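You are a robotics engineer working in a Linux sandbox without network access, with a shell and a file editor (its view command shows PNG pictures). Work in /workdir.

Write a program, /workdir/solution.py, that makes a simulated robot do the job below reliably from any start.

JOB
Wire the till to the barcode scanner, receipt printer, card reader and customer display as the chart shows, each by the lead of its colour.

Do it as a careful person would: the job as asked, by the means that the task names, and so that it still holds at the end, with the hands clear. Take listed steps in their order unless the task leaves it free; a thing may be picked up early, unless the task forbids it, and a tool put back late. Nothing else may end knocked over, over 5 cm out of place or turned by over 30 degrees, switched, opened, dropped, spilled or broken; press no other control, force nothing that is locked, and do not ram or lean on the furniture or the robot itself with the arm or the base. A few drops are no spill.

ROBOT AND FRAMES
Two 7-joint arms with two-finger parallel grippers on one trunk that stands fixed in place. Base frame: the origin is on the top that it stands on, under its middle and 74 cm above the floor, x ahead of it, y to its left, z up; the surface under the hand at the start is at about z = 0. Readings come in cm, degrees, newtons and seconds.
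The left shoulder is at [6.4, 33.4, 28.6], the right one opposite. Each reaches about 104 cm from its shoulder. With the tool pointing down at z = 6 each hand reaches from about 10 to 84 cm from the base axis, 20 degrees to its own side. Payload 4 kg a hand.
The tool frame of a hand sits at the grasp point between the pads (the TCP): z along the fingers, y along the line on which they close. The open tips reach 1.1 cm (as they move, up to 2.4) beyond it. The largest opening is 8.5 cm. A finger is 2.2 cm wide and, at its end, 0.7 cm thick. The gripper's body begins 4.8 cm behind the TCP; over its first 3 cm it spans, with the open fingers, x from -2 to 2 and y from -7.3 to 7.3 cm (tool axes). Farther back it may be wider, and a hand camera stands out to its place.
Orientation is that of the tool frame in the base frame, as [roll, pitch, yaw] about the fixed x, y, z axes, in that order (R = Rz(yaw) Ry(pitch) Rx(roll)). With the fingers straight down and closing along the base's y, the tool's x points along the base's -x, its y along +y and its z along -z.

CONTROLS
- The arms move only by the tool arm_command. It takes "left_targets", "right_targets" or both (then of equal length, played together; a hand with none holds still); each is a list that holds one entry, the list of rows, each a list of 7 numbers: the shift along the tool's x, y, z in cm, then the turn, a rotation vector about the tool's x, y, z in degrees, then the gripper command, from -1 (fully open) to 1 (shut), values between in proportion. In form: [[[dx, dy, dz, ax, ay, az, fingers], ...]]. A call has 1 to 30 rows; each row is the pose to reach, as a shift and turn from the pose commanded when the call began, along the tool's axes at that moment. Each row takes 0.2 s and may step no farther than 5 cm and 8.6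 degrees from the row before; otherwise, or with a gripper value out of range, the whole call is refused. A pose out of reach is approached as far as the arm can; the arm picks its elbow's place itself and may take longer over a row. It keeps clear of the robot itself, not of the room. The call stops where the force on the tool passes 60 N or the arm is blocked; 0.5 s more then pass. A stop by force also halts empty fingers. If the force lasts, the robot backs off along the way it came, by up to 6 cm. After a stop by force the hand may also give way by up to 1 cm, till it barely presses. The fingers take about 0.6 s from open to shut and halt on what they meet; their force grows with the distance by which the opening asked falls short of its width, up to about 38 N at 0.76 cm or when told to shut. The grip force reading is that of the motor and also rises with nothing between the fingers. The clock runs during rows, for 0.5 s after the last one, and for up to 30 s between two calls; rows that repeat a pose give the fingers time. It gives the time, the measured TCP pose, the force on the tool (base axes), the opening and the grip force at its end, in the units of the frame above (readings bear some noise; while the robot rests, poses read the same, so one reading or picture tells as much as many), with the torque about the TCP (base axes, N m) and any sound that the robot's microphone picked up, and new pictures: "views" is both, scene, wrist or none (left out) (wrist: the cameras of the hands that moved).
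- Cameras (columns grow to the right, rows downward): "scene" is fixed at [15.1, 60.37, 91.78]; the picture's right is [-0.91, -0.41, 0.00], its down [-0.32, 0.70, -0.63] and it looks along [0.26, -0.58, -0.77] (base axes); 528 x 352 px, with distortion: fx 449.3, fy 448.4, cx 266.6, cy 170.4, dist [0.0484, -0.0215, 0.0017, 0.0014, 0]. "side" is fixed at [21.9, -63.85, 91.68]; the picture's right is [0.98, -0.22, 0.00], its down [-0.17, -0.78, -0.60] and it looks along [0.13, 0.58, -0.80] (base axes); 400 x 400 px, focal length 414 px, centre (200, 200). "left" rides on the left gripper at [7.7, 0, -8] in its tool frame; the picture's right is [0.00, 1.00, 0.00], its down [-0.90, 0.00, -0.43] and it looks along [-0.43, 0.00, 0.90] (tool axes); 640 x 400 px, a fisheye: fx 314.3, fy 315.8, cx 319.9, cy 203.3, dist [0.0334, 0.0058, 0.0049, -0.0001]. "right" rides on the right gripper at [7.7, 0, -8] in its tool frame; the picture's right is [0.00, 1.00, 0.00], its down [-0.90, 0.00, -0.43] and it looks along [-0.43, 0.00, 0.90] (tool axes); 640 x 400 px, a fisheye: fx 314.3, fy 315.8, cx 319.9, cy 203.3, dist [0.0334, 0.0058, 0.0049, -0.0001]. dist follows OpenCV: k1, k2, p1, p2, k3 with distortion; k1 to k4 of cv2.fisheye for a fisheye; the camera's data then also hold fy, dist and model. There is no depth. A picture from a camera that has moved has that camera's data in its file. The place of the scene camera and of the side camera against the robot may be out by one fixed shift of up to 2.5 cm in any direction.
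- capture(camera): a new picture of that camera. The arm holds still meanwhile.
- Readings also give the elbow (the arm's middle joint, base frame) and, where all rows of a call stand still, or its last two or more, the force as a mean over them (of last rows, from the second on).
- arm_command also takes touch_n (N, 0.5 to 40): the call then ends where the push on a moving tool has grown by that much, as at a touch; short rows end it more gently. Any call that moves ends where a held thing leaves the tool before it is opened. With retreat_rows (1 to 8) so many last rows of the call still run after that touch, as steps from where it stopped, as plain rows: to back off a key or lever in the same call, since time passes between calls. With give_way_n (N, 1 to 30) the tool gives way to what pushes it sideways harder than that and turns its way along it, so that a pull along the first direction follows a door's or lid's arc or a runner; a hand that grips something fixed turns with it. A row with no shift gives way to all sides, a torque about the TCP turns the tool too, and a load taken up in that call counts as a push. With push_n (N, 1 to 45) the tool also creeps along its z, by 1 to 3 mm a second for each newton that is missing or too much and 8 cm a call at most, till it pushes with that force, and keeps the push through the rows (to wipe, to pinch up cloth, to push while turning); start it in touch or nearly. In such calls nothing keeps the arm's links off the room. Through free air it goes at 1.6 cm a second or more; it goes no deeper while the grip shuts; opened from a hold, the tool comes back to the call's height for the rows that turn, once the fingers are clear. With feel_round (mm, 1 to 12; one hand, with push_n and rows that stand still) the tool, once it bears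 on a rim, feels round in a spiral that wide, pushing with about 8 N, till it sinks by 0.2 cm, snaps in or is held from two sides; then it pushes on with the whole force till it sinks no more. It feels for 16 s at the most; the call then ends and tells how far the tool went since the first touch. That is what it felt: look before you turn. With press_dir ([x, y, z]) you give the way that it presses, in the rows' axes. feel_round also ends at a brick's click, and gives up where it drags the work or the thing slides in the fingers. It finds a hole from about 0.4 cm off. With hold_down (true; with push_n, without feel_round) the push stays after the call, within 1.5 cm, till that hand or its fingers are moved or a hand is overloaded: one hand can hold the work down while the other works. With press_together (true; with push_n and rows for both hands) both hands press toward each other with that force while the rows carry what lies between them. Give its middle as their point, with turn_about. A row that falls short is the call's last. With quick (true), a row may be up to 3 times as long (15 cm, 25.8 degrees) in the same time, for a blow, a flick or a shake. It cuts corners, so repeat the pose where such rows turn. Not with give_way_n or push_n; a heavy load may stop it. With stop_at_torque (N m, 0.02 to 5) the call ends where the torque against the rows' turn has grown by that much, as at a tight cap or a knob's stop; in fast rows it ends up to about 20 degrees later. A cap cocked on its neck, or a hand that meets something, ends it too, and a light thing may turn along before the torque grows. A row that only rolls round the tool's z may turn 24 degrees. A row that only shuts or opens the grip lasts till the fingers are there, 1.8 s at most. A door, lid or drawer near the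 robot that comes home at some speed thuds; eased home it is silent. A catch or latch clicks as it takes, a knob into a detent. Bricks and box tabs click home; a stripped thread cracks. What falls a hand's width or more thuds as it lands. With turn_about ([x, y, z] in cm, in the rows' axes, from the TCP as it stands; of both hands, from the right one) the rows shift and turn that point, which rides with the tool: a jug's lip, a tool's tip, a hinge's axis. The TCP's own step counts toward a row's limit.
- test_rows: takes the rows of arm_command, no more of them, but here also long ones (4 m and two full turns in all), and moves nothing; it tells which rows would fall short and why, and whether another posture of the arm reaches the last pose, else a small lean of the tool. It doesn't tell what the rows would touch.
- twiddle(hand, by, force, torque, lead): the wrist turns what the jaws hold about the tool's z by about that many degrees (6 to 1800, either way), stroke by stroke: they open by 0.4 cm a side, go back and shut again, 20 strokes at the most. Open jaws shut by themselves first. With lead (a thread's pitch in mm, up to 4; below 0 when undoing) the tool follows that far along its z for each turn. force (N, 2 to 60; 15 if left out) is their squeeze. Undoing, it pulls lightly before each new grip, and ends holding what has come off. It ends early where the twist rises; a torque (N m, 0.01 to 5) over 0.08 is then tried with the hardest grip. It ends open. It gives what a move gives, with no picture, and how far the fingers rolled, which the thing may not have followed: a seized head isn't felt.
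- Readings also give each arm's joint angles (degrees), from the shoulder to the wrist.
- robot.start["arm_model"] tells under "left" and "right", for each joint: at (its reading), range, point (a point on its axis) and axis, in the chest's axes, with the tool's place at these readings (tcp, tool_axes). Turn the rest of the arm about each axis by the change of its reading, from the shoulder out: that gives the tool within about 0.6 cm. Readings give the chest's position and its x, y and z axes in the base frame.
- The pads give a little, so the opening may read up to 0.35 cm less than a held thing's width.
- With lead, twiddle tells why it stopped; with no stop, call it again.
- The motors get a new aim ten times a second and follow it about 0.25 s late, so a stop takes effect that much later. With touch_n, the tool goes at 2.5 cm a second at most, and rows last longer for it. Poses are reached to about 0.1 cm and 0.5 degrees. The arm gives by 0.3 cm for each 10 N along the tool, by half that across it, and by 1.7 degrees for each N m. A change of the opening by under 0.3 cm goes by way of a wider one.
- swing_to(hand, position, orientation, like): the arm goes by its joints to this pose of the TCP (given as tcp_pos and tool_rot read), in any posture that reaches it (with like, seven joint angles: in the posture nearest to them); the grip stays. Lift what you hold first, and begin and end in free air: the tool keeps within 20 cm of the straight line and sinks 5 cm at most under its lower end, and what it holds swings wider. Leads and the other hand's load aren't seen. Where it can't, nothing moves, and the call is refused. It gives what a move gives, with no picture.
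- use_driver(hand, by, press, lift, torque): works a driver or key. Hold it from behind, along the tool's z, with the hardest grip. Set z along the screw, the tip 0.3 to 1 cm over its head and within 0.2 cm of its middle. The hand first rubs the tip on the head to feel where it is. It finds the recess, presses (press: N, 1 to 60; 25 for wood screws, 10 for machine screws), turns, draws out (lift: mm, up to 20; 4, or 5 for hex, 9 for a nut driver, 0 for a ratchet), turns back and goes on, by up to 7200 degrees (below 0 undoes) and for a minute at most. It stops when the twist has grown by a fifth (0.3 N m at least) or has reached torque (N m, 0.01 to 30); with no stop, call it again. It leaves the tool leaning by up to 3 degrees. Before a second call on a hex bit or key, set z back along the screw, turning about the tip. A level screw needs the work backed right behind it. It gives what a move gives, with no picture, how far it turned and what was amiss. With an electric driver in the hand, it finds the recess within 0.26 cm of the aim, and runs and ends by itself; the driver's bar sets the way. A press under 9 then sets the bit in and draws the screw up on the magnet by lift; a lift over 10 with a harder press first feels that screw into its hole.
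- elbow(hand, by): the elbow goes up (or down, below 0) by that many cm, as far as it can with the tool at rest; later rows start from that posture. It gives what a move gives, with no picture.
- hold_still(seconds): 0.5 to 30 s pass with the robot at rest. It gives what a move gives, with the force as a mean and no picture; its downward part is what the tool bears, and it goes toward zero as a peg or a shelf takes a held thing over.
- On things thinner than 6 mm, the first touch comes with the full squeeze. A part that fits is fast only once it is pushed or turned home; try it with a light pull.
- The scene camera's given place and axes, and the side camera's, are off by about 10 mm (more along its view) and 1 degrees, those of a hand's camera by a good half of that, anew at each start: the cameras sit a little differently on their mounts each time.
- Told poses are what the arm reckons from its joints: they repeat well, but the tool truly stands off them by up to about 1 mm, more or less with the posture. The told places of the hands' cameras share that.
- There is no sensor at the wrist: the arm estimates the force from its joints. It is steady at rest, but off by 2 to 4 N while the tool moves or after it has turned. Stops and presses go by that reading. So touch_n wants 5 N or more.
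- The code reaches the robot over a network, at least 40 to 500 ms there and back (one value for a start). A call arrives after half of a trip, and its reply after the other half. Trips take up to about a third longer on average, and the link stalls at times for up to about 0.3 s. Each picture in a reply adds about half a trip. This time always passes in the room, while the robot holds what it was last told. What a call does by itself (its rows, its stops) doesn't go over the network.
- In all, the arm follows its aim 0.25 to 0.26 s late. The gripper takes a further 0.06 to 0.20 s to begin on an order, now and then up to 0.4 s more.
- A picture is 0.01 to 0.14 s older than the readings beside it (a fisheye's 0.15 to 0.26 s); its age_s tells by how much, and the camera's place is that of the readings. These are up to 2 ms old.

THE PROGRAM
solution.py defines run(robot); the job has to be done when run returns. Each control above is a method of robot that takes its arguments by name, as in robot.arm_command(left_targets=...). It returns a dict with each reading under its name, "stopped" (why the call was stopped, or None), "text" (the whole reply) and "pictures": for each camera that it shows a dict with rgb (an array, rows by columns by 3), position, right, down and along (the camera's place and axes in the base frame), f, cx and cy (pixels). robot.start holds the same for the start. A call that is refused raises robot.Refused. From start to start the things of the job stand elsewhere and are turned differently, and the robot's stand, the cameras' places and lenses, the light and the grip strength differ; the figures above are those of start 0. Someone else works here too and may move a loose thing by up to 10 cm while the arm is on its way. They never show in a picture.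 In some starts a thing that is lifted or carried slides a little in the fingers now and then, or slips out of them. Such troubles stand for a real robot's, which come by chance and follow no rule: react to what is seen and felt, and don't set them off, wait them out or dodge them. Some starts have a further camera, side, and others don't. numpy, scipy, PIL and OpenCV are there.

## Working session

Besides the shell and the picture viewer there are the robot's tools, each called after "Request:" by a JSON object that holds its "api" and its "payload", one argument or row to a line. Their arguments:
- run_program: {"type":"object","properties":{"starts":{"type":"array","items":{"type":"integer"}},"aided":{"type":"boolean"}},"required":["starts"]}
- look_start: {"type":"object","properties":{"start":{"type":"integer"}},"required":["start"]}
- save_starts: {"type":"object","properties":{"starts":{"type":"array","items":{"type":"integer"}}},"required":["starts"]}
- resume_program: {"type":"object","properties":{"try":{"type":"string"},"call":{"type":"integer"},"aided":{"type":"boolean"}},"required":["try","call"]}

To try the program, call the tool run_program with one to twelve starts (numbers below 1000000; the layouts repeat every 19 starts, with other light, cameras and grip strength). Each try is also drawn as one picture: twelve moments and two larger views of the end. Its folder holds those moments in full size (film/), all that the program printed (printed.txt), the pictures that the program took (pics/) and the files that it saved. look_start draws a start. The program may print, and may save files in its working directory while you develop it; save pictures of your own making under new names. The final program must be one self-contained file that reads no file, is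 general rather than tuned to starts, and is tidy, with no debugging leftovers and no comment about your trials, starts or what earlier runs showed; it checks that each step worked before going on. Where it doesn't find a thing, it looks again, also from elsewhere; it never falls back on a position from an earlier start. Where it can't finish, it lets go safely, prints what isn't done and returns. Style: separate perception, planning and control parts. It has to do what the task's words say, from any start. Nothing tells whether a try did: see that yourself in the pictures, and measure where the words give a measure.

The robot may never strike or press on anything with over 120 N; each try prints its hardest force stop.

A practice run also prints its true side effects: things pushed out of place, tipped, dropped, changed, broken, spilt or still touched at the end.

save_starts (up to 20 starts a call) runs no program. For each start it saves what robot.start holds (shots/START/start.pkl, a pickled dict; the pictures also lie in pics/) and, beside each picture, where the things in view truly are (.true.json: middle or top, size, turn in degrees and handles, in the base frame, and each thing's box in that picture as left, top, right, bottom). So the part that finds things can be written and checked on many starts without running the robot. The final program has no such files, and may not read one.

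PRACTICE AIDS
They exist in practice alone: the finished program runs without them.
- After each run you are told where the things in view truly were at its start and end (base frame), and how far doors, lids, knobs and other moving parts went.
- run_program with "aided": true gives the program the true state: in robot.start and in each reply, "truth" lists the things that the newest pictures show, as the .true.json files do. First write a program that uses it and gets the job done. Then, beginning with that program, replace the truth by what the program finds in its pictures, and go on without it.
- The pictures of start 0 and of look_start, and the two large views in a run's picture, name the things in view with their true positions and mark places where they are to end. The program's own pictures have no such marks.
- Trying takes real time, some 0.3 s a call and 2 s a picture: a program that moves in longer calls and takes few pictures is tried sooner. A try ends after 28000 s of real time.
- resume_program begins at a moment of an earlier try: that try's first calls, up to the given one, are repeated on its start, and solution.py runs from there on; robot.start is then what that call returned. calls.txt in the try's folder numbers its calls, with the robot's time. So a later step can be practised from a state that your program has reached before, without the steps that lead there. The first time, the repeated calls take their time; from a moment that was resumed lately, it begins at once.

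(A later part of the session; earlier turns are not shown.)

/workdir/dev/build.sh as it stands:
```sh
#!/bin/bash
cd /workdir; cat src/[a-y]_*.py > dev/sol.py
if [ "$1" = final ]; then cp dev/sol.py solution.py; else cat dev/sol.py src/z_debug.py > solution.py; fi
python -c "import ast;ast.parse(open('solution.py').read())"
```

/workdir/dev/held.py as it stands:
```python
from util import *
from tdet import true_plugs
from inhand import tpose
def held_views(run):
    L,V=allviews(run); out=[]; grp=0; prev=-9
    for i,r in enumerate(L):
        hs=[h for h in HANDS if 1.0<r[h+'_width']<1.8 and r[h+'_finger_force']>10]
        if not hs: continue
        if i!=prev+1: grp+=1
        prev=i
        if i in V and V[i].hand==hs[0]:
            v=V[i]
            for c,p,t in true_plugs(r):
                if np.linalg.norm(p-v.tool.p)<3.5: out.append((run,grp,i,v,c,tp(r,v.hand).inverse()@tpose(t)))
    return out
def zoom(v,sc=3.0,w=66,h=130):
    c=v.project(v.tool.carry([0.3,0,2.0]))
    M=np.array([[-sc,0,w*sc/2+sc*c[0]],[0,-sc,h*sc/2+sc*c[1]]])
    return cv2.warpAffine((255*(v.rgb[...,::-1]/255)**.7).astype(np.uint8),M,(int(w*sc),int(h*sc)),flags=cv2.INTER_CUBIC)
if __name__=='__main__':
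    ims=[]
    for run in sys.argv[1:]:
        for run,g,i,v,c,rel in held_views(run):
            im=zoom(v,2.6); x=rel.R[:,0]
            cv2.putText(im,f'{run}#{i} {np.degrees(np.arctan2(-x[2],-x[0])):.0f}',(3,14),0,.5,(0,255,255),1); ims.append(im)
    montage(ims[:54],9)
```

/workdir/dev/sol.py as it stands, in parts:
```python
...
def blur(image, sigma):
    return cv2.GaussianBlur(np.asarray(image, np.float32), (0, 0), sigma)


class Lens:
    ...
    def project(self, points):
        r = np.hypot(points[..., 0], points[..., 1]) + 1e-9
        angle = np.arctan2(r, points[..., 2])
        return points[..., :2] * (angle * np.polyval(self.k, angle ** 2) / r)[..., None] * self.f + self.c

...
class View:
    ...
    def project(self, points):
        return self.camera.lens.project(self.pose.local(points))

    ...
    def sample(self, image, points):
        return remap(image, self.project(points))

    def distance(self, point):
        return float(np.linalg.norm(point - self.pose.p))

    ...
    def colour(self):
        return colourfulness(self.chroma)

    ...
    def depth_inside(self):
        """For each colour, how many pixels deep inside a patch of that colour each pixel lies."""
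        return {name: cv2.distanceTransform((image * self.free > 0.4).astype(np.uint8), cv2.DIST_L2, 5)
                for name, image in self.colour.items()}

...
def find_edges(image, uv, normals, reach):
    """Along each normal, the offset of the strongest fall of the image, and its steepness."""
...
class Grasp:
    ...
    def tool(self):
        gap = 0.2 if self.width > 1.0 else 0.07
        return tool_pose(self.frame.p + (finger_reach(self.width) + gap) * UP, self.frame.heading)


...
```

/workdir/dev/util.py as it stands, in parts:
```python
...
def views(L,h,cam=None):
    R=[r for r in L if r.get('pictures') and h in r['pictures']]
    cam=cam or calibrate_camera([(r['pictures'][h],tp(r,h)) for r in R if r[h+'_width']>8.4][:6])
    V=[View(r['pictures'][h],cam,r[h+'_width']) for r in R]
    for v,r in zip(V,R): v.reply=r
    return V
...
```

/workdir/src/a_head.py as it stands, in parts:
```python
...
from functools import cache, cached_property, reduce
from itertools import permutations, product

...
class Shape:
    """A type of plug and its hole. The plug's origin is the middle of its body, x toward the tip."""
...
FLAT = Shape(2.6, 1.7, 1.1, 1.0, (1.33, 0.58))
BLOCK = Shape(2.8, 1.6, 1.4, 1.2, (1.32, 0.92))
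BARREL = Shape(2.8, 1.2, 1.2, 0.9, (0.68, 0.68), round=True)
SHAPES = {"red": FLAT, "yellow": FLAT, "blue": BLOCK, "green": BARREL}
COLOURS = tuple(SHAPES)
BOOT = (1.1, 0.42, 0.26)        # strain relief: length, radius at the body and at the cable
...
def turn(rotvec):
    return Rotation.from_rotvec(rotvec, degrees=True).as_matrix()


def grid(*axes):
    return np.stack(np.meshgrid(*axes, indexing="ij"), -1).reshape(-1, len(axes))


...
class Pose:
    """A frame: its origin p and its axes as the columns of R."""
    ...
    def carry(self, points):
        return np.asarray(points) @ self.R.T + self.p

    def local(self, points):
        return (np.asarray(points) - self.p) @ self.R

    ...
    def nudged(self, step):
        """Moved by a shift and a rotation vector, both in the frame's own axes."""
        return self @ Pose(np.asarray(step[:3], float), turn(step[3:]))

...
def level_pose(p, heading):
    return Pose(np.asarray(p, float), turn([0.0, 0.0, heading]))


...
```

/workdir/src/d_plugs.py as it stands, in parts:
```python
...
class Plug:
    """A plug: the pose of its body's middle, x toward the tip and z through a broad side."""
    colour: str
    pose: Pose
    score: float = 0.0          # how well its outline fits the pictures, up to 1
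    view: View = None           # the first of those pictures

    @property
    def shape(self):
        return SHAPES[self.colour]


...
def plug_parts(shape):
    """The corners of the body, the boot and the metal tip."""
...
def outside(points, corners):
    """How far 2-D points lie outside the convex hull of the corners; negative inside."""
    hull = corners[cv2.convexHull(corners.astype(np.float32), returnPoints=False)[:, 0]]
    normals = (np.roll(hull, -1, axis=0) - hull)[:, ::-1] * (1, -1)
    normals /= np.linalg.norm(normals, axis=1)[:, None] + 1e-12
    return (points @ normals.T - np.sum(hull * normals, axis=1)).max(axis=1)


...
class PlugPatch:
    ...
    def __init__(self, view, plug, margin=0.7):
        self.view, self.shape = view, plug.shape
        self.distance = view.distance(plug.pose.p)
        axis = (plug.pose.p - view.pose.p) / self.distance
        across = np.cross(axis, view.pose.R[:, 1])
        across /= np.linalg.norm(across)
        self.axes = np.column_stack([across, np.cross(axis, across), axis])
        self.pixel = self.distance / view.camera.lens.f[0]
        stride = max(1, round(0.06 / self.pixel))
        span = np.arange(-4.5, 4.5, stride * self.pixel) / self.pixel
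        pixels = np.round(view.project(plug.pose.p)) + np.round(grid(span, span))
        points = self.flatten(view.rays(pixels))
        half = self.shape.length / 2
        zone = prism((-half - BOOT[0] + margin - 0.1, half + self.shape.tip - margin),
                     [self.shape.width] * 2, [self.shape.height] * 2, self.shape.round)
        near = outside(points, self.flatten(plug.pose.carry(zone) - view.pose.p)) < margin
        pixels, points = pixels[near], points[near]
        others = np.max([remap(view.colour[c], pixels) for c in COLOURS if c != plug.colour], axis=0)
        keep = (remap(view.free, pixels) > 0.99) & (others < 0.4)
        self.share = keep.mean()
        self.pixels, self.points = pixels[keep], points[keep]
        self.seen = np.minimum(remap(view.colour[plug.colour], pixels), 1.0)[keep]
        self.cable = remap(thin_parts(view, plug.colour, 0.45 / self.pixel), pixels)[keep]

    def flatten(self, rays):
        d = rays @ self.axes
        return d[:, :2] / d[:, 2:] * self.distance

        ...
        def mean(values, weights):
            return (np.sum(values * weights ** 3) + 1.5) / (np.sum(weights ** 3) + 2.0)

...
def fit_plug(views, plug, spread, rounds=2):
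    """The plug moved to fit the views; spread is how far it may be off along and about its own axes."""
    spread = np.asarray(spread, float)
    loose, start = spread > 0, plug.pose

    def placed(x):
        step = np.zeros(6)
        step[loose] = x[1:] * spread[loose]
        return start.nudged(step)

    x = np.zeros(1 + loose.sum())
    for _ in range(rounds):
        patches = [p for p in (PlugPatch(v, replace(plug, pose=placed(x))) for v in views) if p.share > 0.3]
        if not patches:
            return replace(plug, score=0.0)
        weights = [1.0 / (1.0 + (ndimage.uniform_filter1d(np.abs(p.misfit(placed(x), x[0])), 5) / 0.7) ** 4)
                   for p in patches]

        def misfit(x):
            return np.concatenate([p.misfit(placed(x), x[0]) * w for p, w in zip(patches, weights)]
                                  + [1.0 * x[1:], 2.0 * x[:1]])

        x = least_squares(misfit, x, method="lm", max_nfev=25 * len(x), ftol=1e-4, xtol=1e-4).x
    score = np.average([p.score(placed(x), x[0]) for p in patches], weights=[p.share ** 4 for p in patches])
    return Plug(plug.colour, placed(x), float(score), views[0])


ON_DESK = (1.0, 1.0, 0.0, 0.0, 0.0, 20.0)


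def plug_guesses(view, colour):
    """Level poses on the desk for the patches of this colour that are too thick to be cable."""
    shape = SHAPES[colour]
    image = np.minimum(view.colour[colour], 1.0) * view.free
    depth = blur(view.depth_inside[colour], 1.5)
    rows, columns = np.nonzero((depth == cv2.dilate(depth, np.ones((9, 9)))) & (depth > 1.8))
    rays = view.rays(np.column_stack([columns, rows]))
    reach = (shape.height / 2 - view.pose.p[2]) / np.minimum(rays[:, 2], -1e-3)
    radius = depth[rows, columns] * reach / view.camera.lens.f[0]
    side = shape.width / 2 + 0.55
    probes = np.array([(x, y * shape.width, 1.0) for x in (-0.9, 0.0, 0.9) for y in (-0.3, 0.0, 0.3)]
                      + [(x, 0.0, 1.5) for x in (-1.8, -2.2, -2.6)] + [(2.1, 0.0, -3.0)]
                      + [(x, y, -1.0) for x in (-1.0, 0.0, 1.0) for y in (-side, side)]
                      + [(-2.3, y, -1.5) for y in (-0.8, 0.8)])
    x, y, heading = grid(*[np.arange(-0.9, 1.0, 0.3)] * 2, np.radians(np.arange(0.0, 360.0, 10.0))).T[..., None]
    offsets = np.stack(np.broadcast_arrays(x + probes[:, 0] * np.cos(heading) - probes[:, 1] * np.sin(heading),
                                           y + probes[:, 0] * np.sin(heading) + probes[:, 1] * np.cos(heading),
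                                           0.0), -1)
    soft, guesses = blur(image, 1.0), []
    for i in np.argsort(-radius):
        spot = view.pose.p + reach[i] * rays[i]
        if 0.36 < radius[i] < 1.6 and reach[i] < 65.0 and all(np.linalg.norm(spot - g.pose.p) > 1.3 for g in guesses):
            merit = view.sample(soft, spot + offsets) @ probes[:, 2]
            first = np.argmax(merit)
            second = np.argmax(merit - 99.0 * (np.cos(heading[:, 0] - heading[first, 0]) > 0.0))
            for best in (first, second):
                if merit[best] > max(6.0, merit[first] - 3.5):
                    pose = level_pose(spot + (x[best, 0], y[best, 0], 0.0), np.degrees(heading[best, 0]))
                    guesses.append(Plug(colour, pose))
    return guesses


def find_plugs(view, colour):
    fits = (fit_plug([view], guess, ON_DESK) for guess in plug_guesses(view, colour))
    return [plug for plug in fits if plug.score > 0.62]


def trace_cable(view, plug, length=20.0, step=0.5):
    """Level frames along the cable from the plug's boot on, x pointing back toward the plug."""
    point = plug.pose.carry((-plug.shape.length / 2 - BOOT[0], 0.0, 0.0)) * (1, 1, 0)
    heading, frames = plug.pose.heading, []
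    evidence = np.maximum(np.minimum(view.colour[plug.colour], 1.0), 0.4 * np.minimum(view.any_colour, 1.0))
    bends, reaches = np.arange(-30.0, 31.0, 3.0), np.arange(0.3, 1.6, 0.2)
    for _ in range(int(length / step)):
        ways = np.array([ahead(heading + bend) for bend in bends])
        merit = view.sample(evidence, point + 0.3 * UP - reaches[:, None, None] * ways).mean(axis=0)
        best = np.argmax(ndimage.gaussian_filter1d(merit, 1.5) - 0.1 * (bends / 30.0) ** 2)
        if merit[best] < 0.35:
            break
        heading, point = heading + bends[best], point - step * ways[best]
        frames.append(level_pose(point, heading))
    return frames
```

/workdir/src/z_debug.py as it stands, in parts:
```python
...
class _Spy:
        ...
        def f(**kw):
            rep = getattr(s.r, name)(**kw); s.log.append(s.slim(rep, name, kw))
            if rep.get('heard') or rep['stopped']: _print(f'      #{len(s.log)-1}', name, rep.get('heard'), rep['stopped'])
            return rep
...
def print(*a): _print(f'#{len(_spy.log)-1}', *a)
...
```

```bash
cd /workdir; python - <<'E'
s=open('src/a_head.py').read()
s=s.replace("BLOCK = Shape(2.8, 1.6, 1.4, 1.2,","BLOCK = Shape(2.6, 1.6, 1.4, 1.4,").replace("BARREL = Shape(2.8, 1.2, 1.2, 0.9,","BARREL = Shape(2.6, 1.2, 1.2, 1.1,")
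s=s.replace("from itertools import permutations, product","from itertools import combinations, permutations, product")
open('src/a_head.py','w').write(s)

s=open('src/d_plugs.py').read()
s=s.replace('''    view: View = None           # the first of those pictures
''','''    view: View = None           # the first of those pictures
    twin: Pose = None           # the lead's other plug, if it lies so close that their outlines merge
''')
s=s.replace('''        self.share = keep.mean()
''','''        self.share = keep.mean()
        if plug.twin is not None:
            for part in plug_parts(self.shape):
                keep &= outside(points, self.flatten(plug.twin.carry(part) - view.pose.p)) > 0.2
''')
s=s.replace("    return Plug(plug.colour, placed(x), float(score), views[0])","    return replace(plug, pose=placed(x), score=float(score), view=views[0])")
a=s.index("ON_DESK = ("); b=s.index("def trace_cable")
s=s[:a]+'''ON_DESK = (1.0, 1.0, 0.0, 0.0, 0.0, 20.0)
SURE, DOUBTFUL = 0.62, 0.4      # scores of a plug's outline


def overlapping(a, b):
    """Whether two plugs' bodies can't both be where they are thought to be."""
    x, y, _ = np.abs(a.pose.local(b.pose.carry(grid([-0.9, 0.0, 0.9], [0.0], [0.0])))).T
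    return bool(np.any((x < a.shape.length / 2) & (y < 0.72 * a.shape.width)))


def plug_guesses(view, colour):
    """Level poses on the desk for the patches of this colour that are too thick to be cable."""
    shape = SHAPES[colour]
    depth = blur(view.depth_inside[colour], 1.5)
    rows, columns = np.nonzero((depth == cv2.dilate(depth, np.ones((9, 9)))) & (depth > 1.8))
    rays = view.rays(np.column_stack([columns, rows]))
    reach = (shape.height / 2 - view.pose.p[2]) / np.minimum(rays[:, 2], -1e-3)
    radius = depth[rows, columns] * reach / view.camera.lens.f[0]
    side = shape.width / 2 + 0.55
    probes = np.array([(x, y * shape.width, 1.0) for x in (-0.9, 0.0, 0.9) for y in (-0.3, 0.0, 0.3)]
                      + [(x, 0.0, 1.5) for x in (-1.8, -2.2, -2.6)] + [(2.1, 0.0, -3.0)]
                      + [(x, y, -0.7) for x in (-1.0, 0.0, 1.0) for y in (-side, side)]
                      + [(-2.3, y, -1.5) for y in (-0.7, 0.7)])
    x, y, heading = grid(*[np.arange(-1.5, 1.6, 0.25)] * 2, np.radians(np.arange(0.0, 360.0, 8.0))).T[..., None]
    offsets = np.stack(np.broadcast_arrays(x + probes[:, 0] * np.cos(heading) - probes[:, 1] * np.sin(heading),
                                           y + probes[:, 0] * np.sin(heading) + probes[:, 1] * np.cos(heading),
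                                           0.0), -1)
    soft, guesses = blur(np.minimum(view.colour[colour], 1.0) * view.free, 1.0), []
    for i in np.argsort(-radius):
        spot = view.pose.p + reach[i] * rays[i]
        if 0.36 < radius[i] < 1.8 and reach[i] < 60.0 and all(np.linalg.norm(spot - g.pose.p) > 1.2 for g in guesses):
            merit = view.sample(soft, spot + offsets) @ probes[:, 2]
            least = max(6.5, merit.max() - 3.0)
            for _ in range(4):
                best = np.argmax(merit)
                if merit[best] > least:
                    pose = level_pose(spot + (x[best, 0], y[best, 0], 0.0), np.degrees(heading[best, 0]))
                    guesses.append(Plug(colour, pose))
                    alike = (np.hypot(x - x[best], y - y[best]) < 1.05) & (np.cos(heading - heading[best]) > 0.0)
                    merit[alike[:, 0]] = 0.0
    return guesses


def find_plugs(view, colour):
    """Plugs of one colour that may lie on the desk, the likeliest first."""
    guesses = plug_guesses(view, colour)
    fits = [fit_plug([view], guess, ON_DESK) for guess in guesses]
    for a, b in combinations(guesses, 2):
        if np.linalg.norm(a.pose.p - b.pose.p) < 3.4 and not overlapping(a, b):
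            a = fit_plug([view], replace(a, twin=b.pose), ON_DESK)
            b = fit_plug([view], replace(b, twin=a.pose), ON_DESK)
            if min(a.score, b.score) > SURE + 0.1 and not overlapping(a, b):
                fits += [replace(a, twin=b.pose), b]
    return sorted(fits, key=lambda plug: -plug.score)


def crossings(view, plug):
    """The stations along a plug at which a lead of another colour lies on it."""
    shape = plug.shape
    xs = np.arange(-shape.length / 2, shape.length / 2 + shape.tip, 0.1)
    top = plug.pose.carry(grid(xs, np.array([-0.3, 0.0, 0.3]) * shape.width, [shape.height / 2]))
    others = np.max([view.sample(view.colour[c], top) for c in COLOURS if c != plug.colour], axis=0)
    return xs[others.reshape(len(xs), -1).max(axis=1) > 0.6]


def slip_of(view, held):
    """How far a held plug's tip has sunk and how far the plug has pitched; None if it isn't seen.

    Three steps in the plug's width tell: the front of its body, the rear, and the end of its boot.
    """
    shape, pose = held.shape, view.tool @ held.pose
    half, top = shape.length / 2 + 0.04, shape.height / 2 - 0.04
    marks = np.array([(half, 0.0, top), (-half, 0.0, -0.3 if shape.round else -top), (-half - BOOT[0], 0.0, 0.0)])
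    level = np.percentile(view.sample(view.colour[held.colour], pose.carry(np.linspace(marks[0], marks[2], 20))), 70)
    if level < 0.3:
        return None
    image = np.clip(1.25 * view.colour[held.colour] / level - 0.15, 0.0, 1.0)
    scale = view.camera.lens.f[0] / view.distance(pose.p)
    strips = (0.2 if shape.round else 0.45, shape.width / 2 - 0.05, 0.55)
    offsets = [0.0]
    for uv, strip, sign, reach in zip(view.project(pose.carry(marks)), strips, (1, -1, -1), (16.0, 7.0, 6.0)):
        profile = cv2.blur(image, (2 * round(strip * scale) + 1, 1))
        offset, _ = find_edges(sign * blur(profile, 0.8), uv[None] + (0.0, offsets[-1]), np.array([[0.0, 1.0]]), reach)
        offsets.append(offsets[-1] + offset[0])

    def misses(slip):
        moved = pose.nudged([slip[0], 0.0, -slip[1], 0.0, -slip[2], 0.0])
        rows = view.project(moved.carry(marks))[:, 1] - view.project(pose.carry(marks))[:, 1]
        return np.r_[(rows - offsets[1:]) / (0.6, 1.2, 0.8), slip / (0.08, 0.3, 12.0)]

    _, sunk, pitch = least_squares(misses, np.zeros(3)).x
    return sunk - (half + shape.tip) * np.sin(np.radians(pitch)), pitch


'''+s[b:]
open('src/d_plugs.py','w').write(s)
E
dev/build.sh
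cat > dev/tslip.py <<'E'
from held import *
for run in sys.argv[1:]:
  nom={}
  for run,g,i,v,c,rel in held_views(run):
    s=SHAPES[c]; body=rel.nudged([-(s.tip-1.1)/2,0,0,0,0,0]); x=rel.R[:,0]
    if g not in nom: nom[g]=Pose(np.array([body.p[0],0,v.tool.p[2]-s.height/2]),turn([0,180,0])); continue
    tip=lambda P:P.carry([s.length/2+s.tip,0,0])[2]
    print(run,g,i,c,'true',np.round([tip(body)-tip(nom[g]),np.degrees(np.arctan2(-x[2],-x[0]))],2),'est',np.round(slip_of(v,Plug(c,nom[g])),2))
E
python dev/tslip.py 7 8s12 8s2 8s5
```

```text
7 1 39 green true [-0.02  0.  ] est [-0.12  3.84]
7 1 42 green true [-0.05  0.3 ] est [-0.16  4.71]
7 2 91 yellow true [-0.01  0.  ] est [0.13 0.97]
7 2 94 yellow true [-0.05  0.9 ] est [0.13 0.33]
7 3 120 yellow true [ 0.04 -0.8 ] est [ 0.2  -0.44]
7 3 123 yellow true [ 0.  -0.2] est [ 0.18 -0.99]
7 4 160 red true [0.02 0.1 ] est [ 0.19 -0.17]
7 4 163 red true [-0.02 -0.  ] est [0.13 1.31]
7 5 193 red true [-0.   0.1] est [0.11 0.52]
7 5 196 red true [-0.07 -0.  ] est [0.06 1.86]
7 6 228 blue true [ 0.08 -1.  ] est [0.09 2.45]
7 6 231 blue true [ 0.02 -0.  ] est [0.09 1.63]
8s12 1 33 red true [-0.06 -0.  ] est [ 0.15 -0.49]
8s12 1 36 red true [-0.07  0.2 ] est [0.1  0.75]
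8s12 3 70 red true [0.04 0.1 ] est [ 0.15 -0.48]
8s12 3 73 red true [0.  0.7] est [0.11 0.72]
8s12 4 95 yellow true [-0.05 -0.  ] est [ 0.17 -1.19]
8s12 4 98 yellow true [-0.04  2.8 ] est [0.06 2.24]
8s12 5 120 yellow true [-0.45 14.21] est [-0.27 10.87]
8s12 5 123 yellow true [-0.51 13.8 ] est [-0.32 12.18]
8s12 5 128 yellow true [-0.64 16.7 ] est [-0.24  8.08]
8s12 6 158 yellow true [-0.68  7.1 ] est [-0.52  6.85]
8s12 6 161 yellow true [-0.66  6.8 ] est [-0.57  7.4 ]
8s12 7 211 blue true [-0.1  3. ] est [-0.02  5.43]
8s12 7 214 blue true [-0.1  3. ] est [0.   4.49]
8s12 8 232 blue true [ 0.04 -0.8 ] est [0.15 0.73]
8s12 8 235 blue true [ 0.  -0.1] est [0.07 1.68]
8s2 1 38 yellow true [0.02 0.  ] est [ 0.18 -0.52]
8s2 1 41 yellow true [ 0.01 -0.  ] est [0.11 0.66]
8s2 2 63 yellow true [-0.02 -0.1 ] est [0.23 1.46]
8s2 2 66 yellow true [ 0.03 -0.2 ] est [ 0.25 -0.95]
8s2 3 88 green true [-0.09  1.03] est [-0.08  3.93]
8s2 3 91 green true [-0.08  0.9 ] est [-0.14  4.77]
8s2 4 176 red true [-0.06  0.  ] est [0.11 0.2 ]
8s2 4 179 red true [-0.01 -0.3 ] est [0.06 1.  ]
8s2 5 224 red true [-0.1  2. ] est [0.11 1.32]
8s2 5 227 red true [-0.12  2.9 ] est [0.03 2.9 ]
8s5 1 32 yellow true [-0.04  0.2 ] est [0.11 0.56]
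8s5 1 35 yellow true [-0.  -0.2] est [ 0.1  -0.52]
8s5 3 73 yellow true [ 0.02 -0.1 ] est [ 0.22 -0.01]
8s5 3 76 yellow true [-0.01  0.1 ] est [ 0.22 -1.03]
8s5 4 99 green true [0.01 0.2 ] est [-0.04  2.6 ]
8s5 4 102 green true [ 0.01 -0.1 ] est [-0.06  2.69]
8s5 5 194 green true [-0.17  2.2 ] est [-0.13  3.98]
8s5 5 197 green true [-0.17  1.9 ] est [-0.18  4.53]
8s5 6 285 blue true [0.01 0.1 ] est [0.19 0.2 ]
8s5 6 288 blue true [ 0.08 -0.1 ] est [0.19 0.39]
8s5 7 338 blue true [-0.15 -0.1 ] est [0.06 1.08]
8s5 7 341 blue true [-0. -0.] est [0.01 1.69]
8s5 9 523 red true [ 0.04 -4.8 ] est [ 0.26 -4.13]
8s5 9 526 red true [ 0.05 -4.3 ] est [ 0.19 -2.71]
```

```bash
cd /workdir; ls; ls dev src runs; wc -l src/*; cat dev/build.sh
```

```text
dev
mont.py
pics
runs
shots
solution.py
src
start0
truth.py
dev:
ba.py
ba2.py
build.sh
cam.py
col.py
crop.py
dist.py
face.py
fing.py
fing2.py
fitshape.py
held.py
inhand.py
kin.py
l.py
lib0.py
pics.py
rect.py
rolls.py
show.py
sol.py
t1.py
t214.py
t65.py
t65b.py
tb.py
tcal.py
tcal2.py
tcol.py
tcrowd.py
tdet.py
thand.py
times.py
tk.py
tk2.py
tover.py
tplan.py
tplug.py
tprof.py
track.py
tslip.py
tsock.py
util.py

runs:
002_start0
003_start0
004_start0
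005_start0
006_start0
007_start0
008_start12
008_start2
008_start5

src:
a_head.py
b_view.py
c_sockets.py
d_plugs.py
e_bench.py
f_kinematics.py
g_grasps.py
h_arms.py
i_job.py
z_debug.py
  127 src/a_head.py
  225 src/b_view.py
  218 src/c_sockets.py
  252 src/d_plugs.py
  118 src/e_bench.py
  116 src/f_kinematics.py
  203 src/g_grasps.py
  130 src/h_arms.py
  276 src/i_job.py
   31 src/z_debug.py
 1696 total
#!/bin/bash
cd /workdir; cat src/[a-y]_*.py > dev/sol.py
if [ "$1" = final ]; then cp dev/sol.py solution.py; else cat dev/sol.py src/z_debug.py > solution.py; fi
python -c "import ast;ast.parse(open('solution.py').read())"
```

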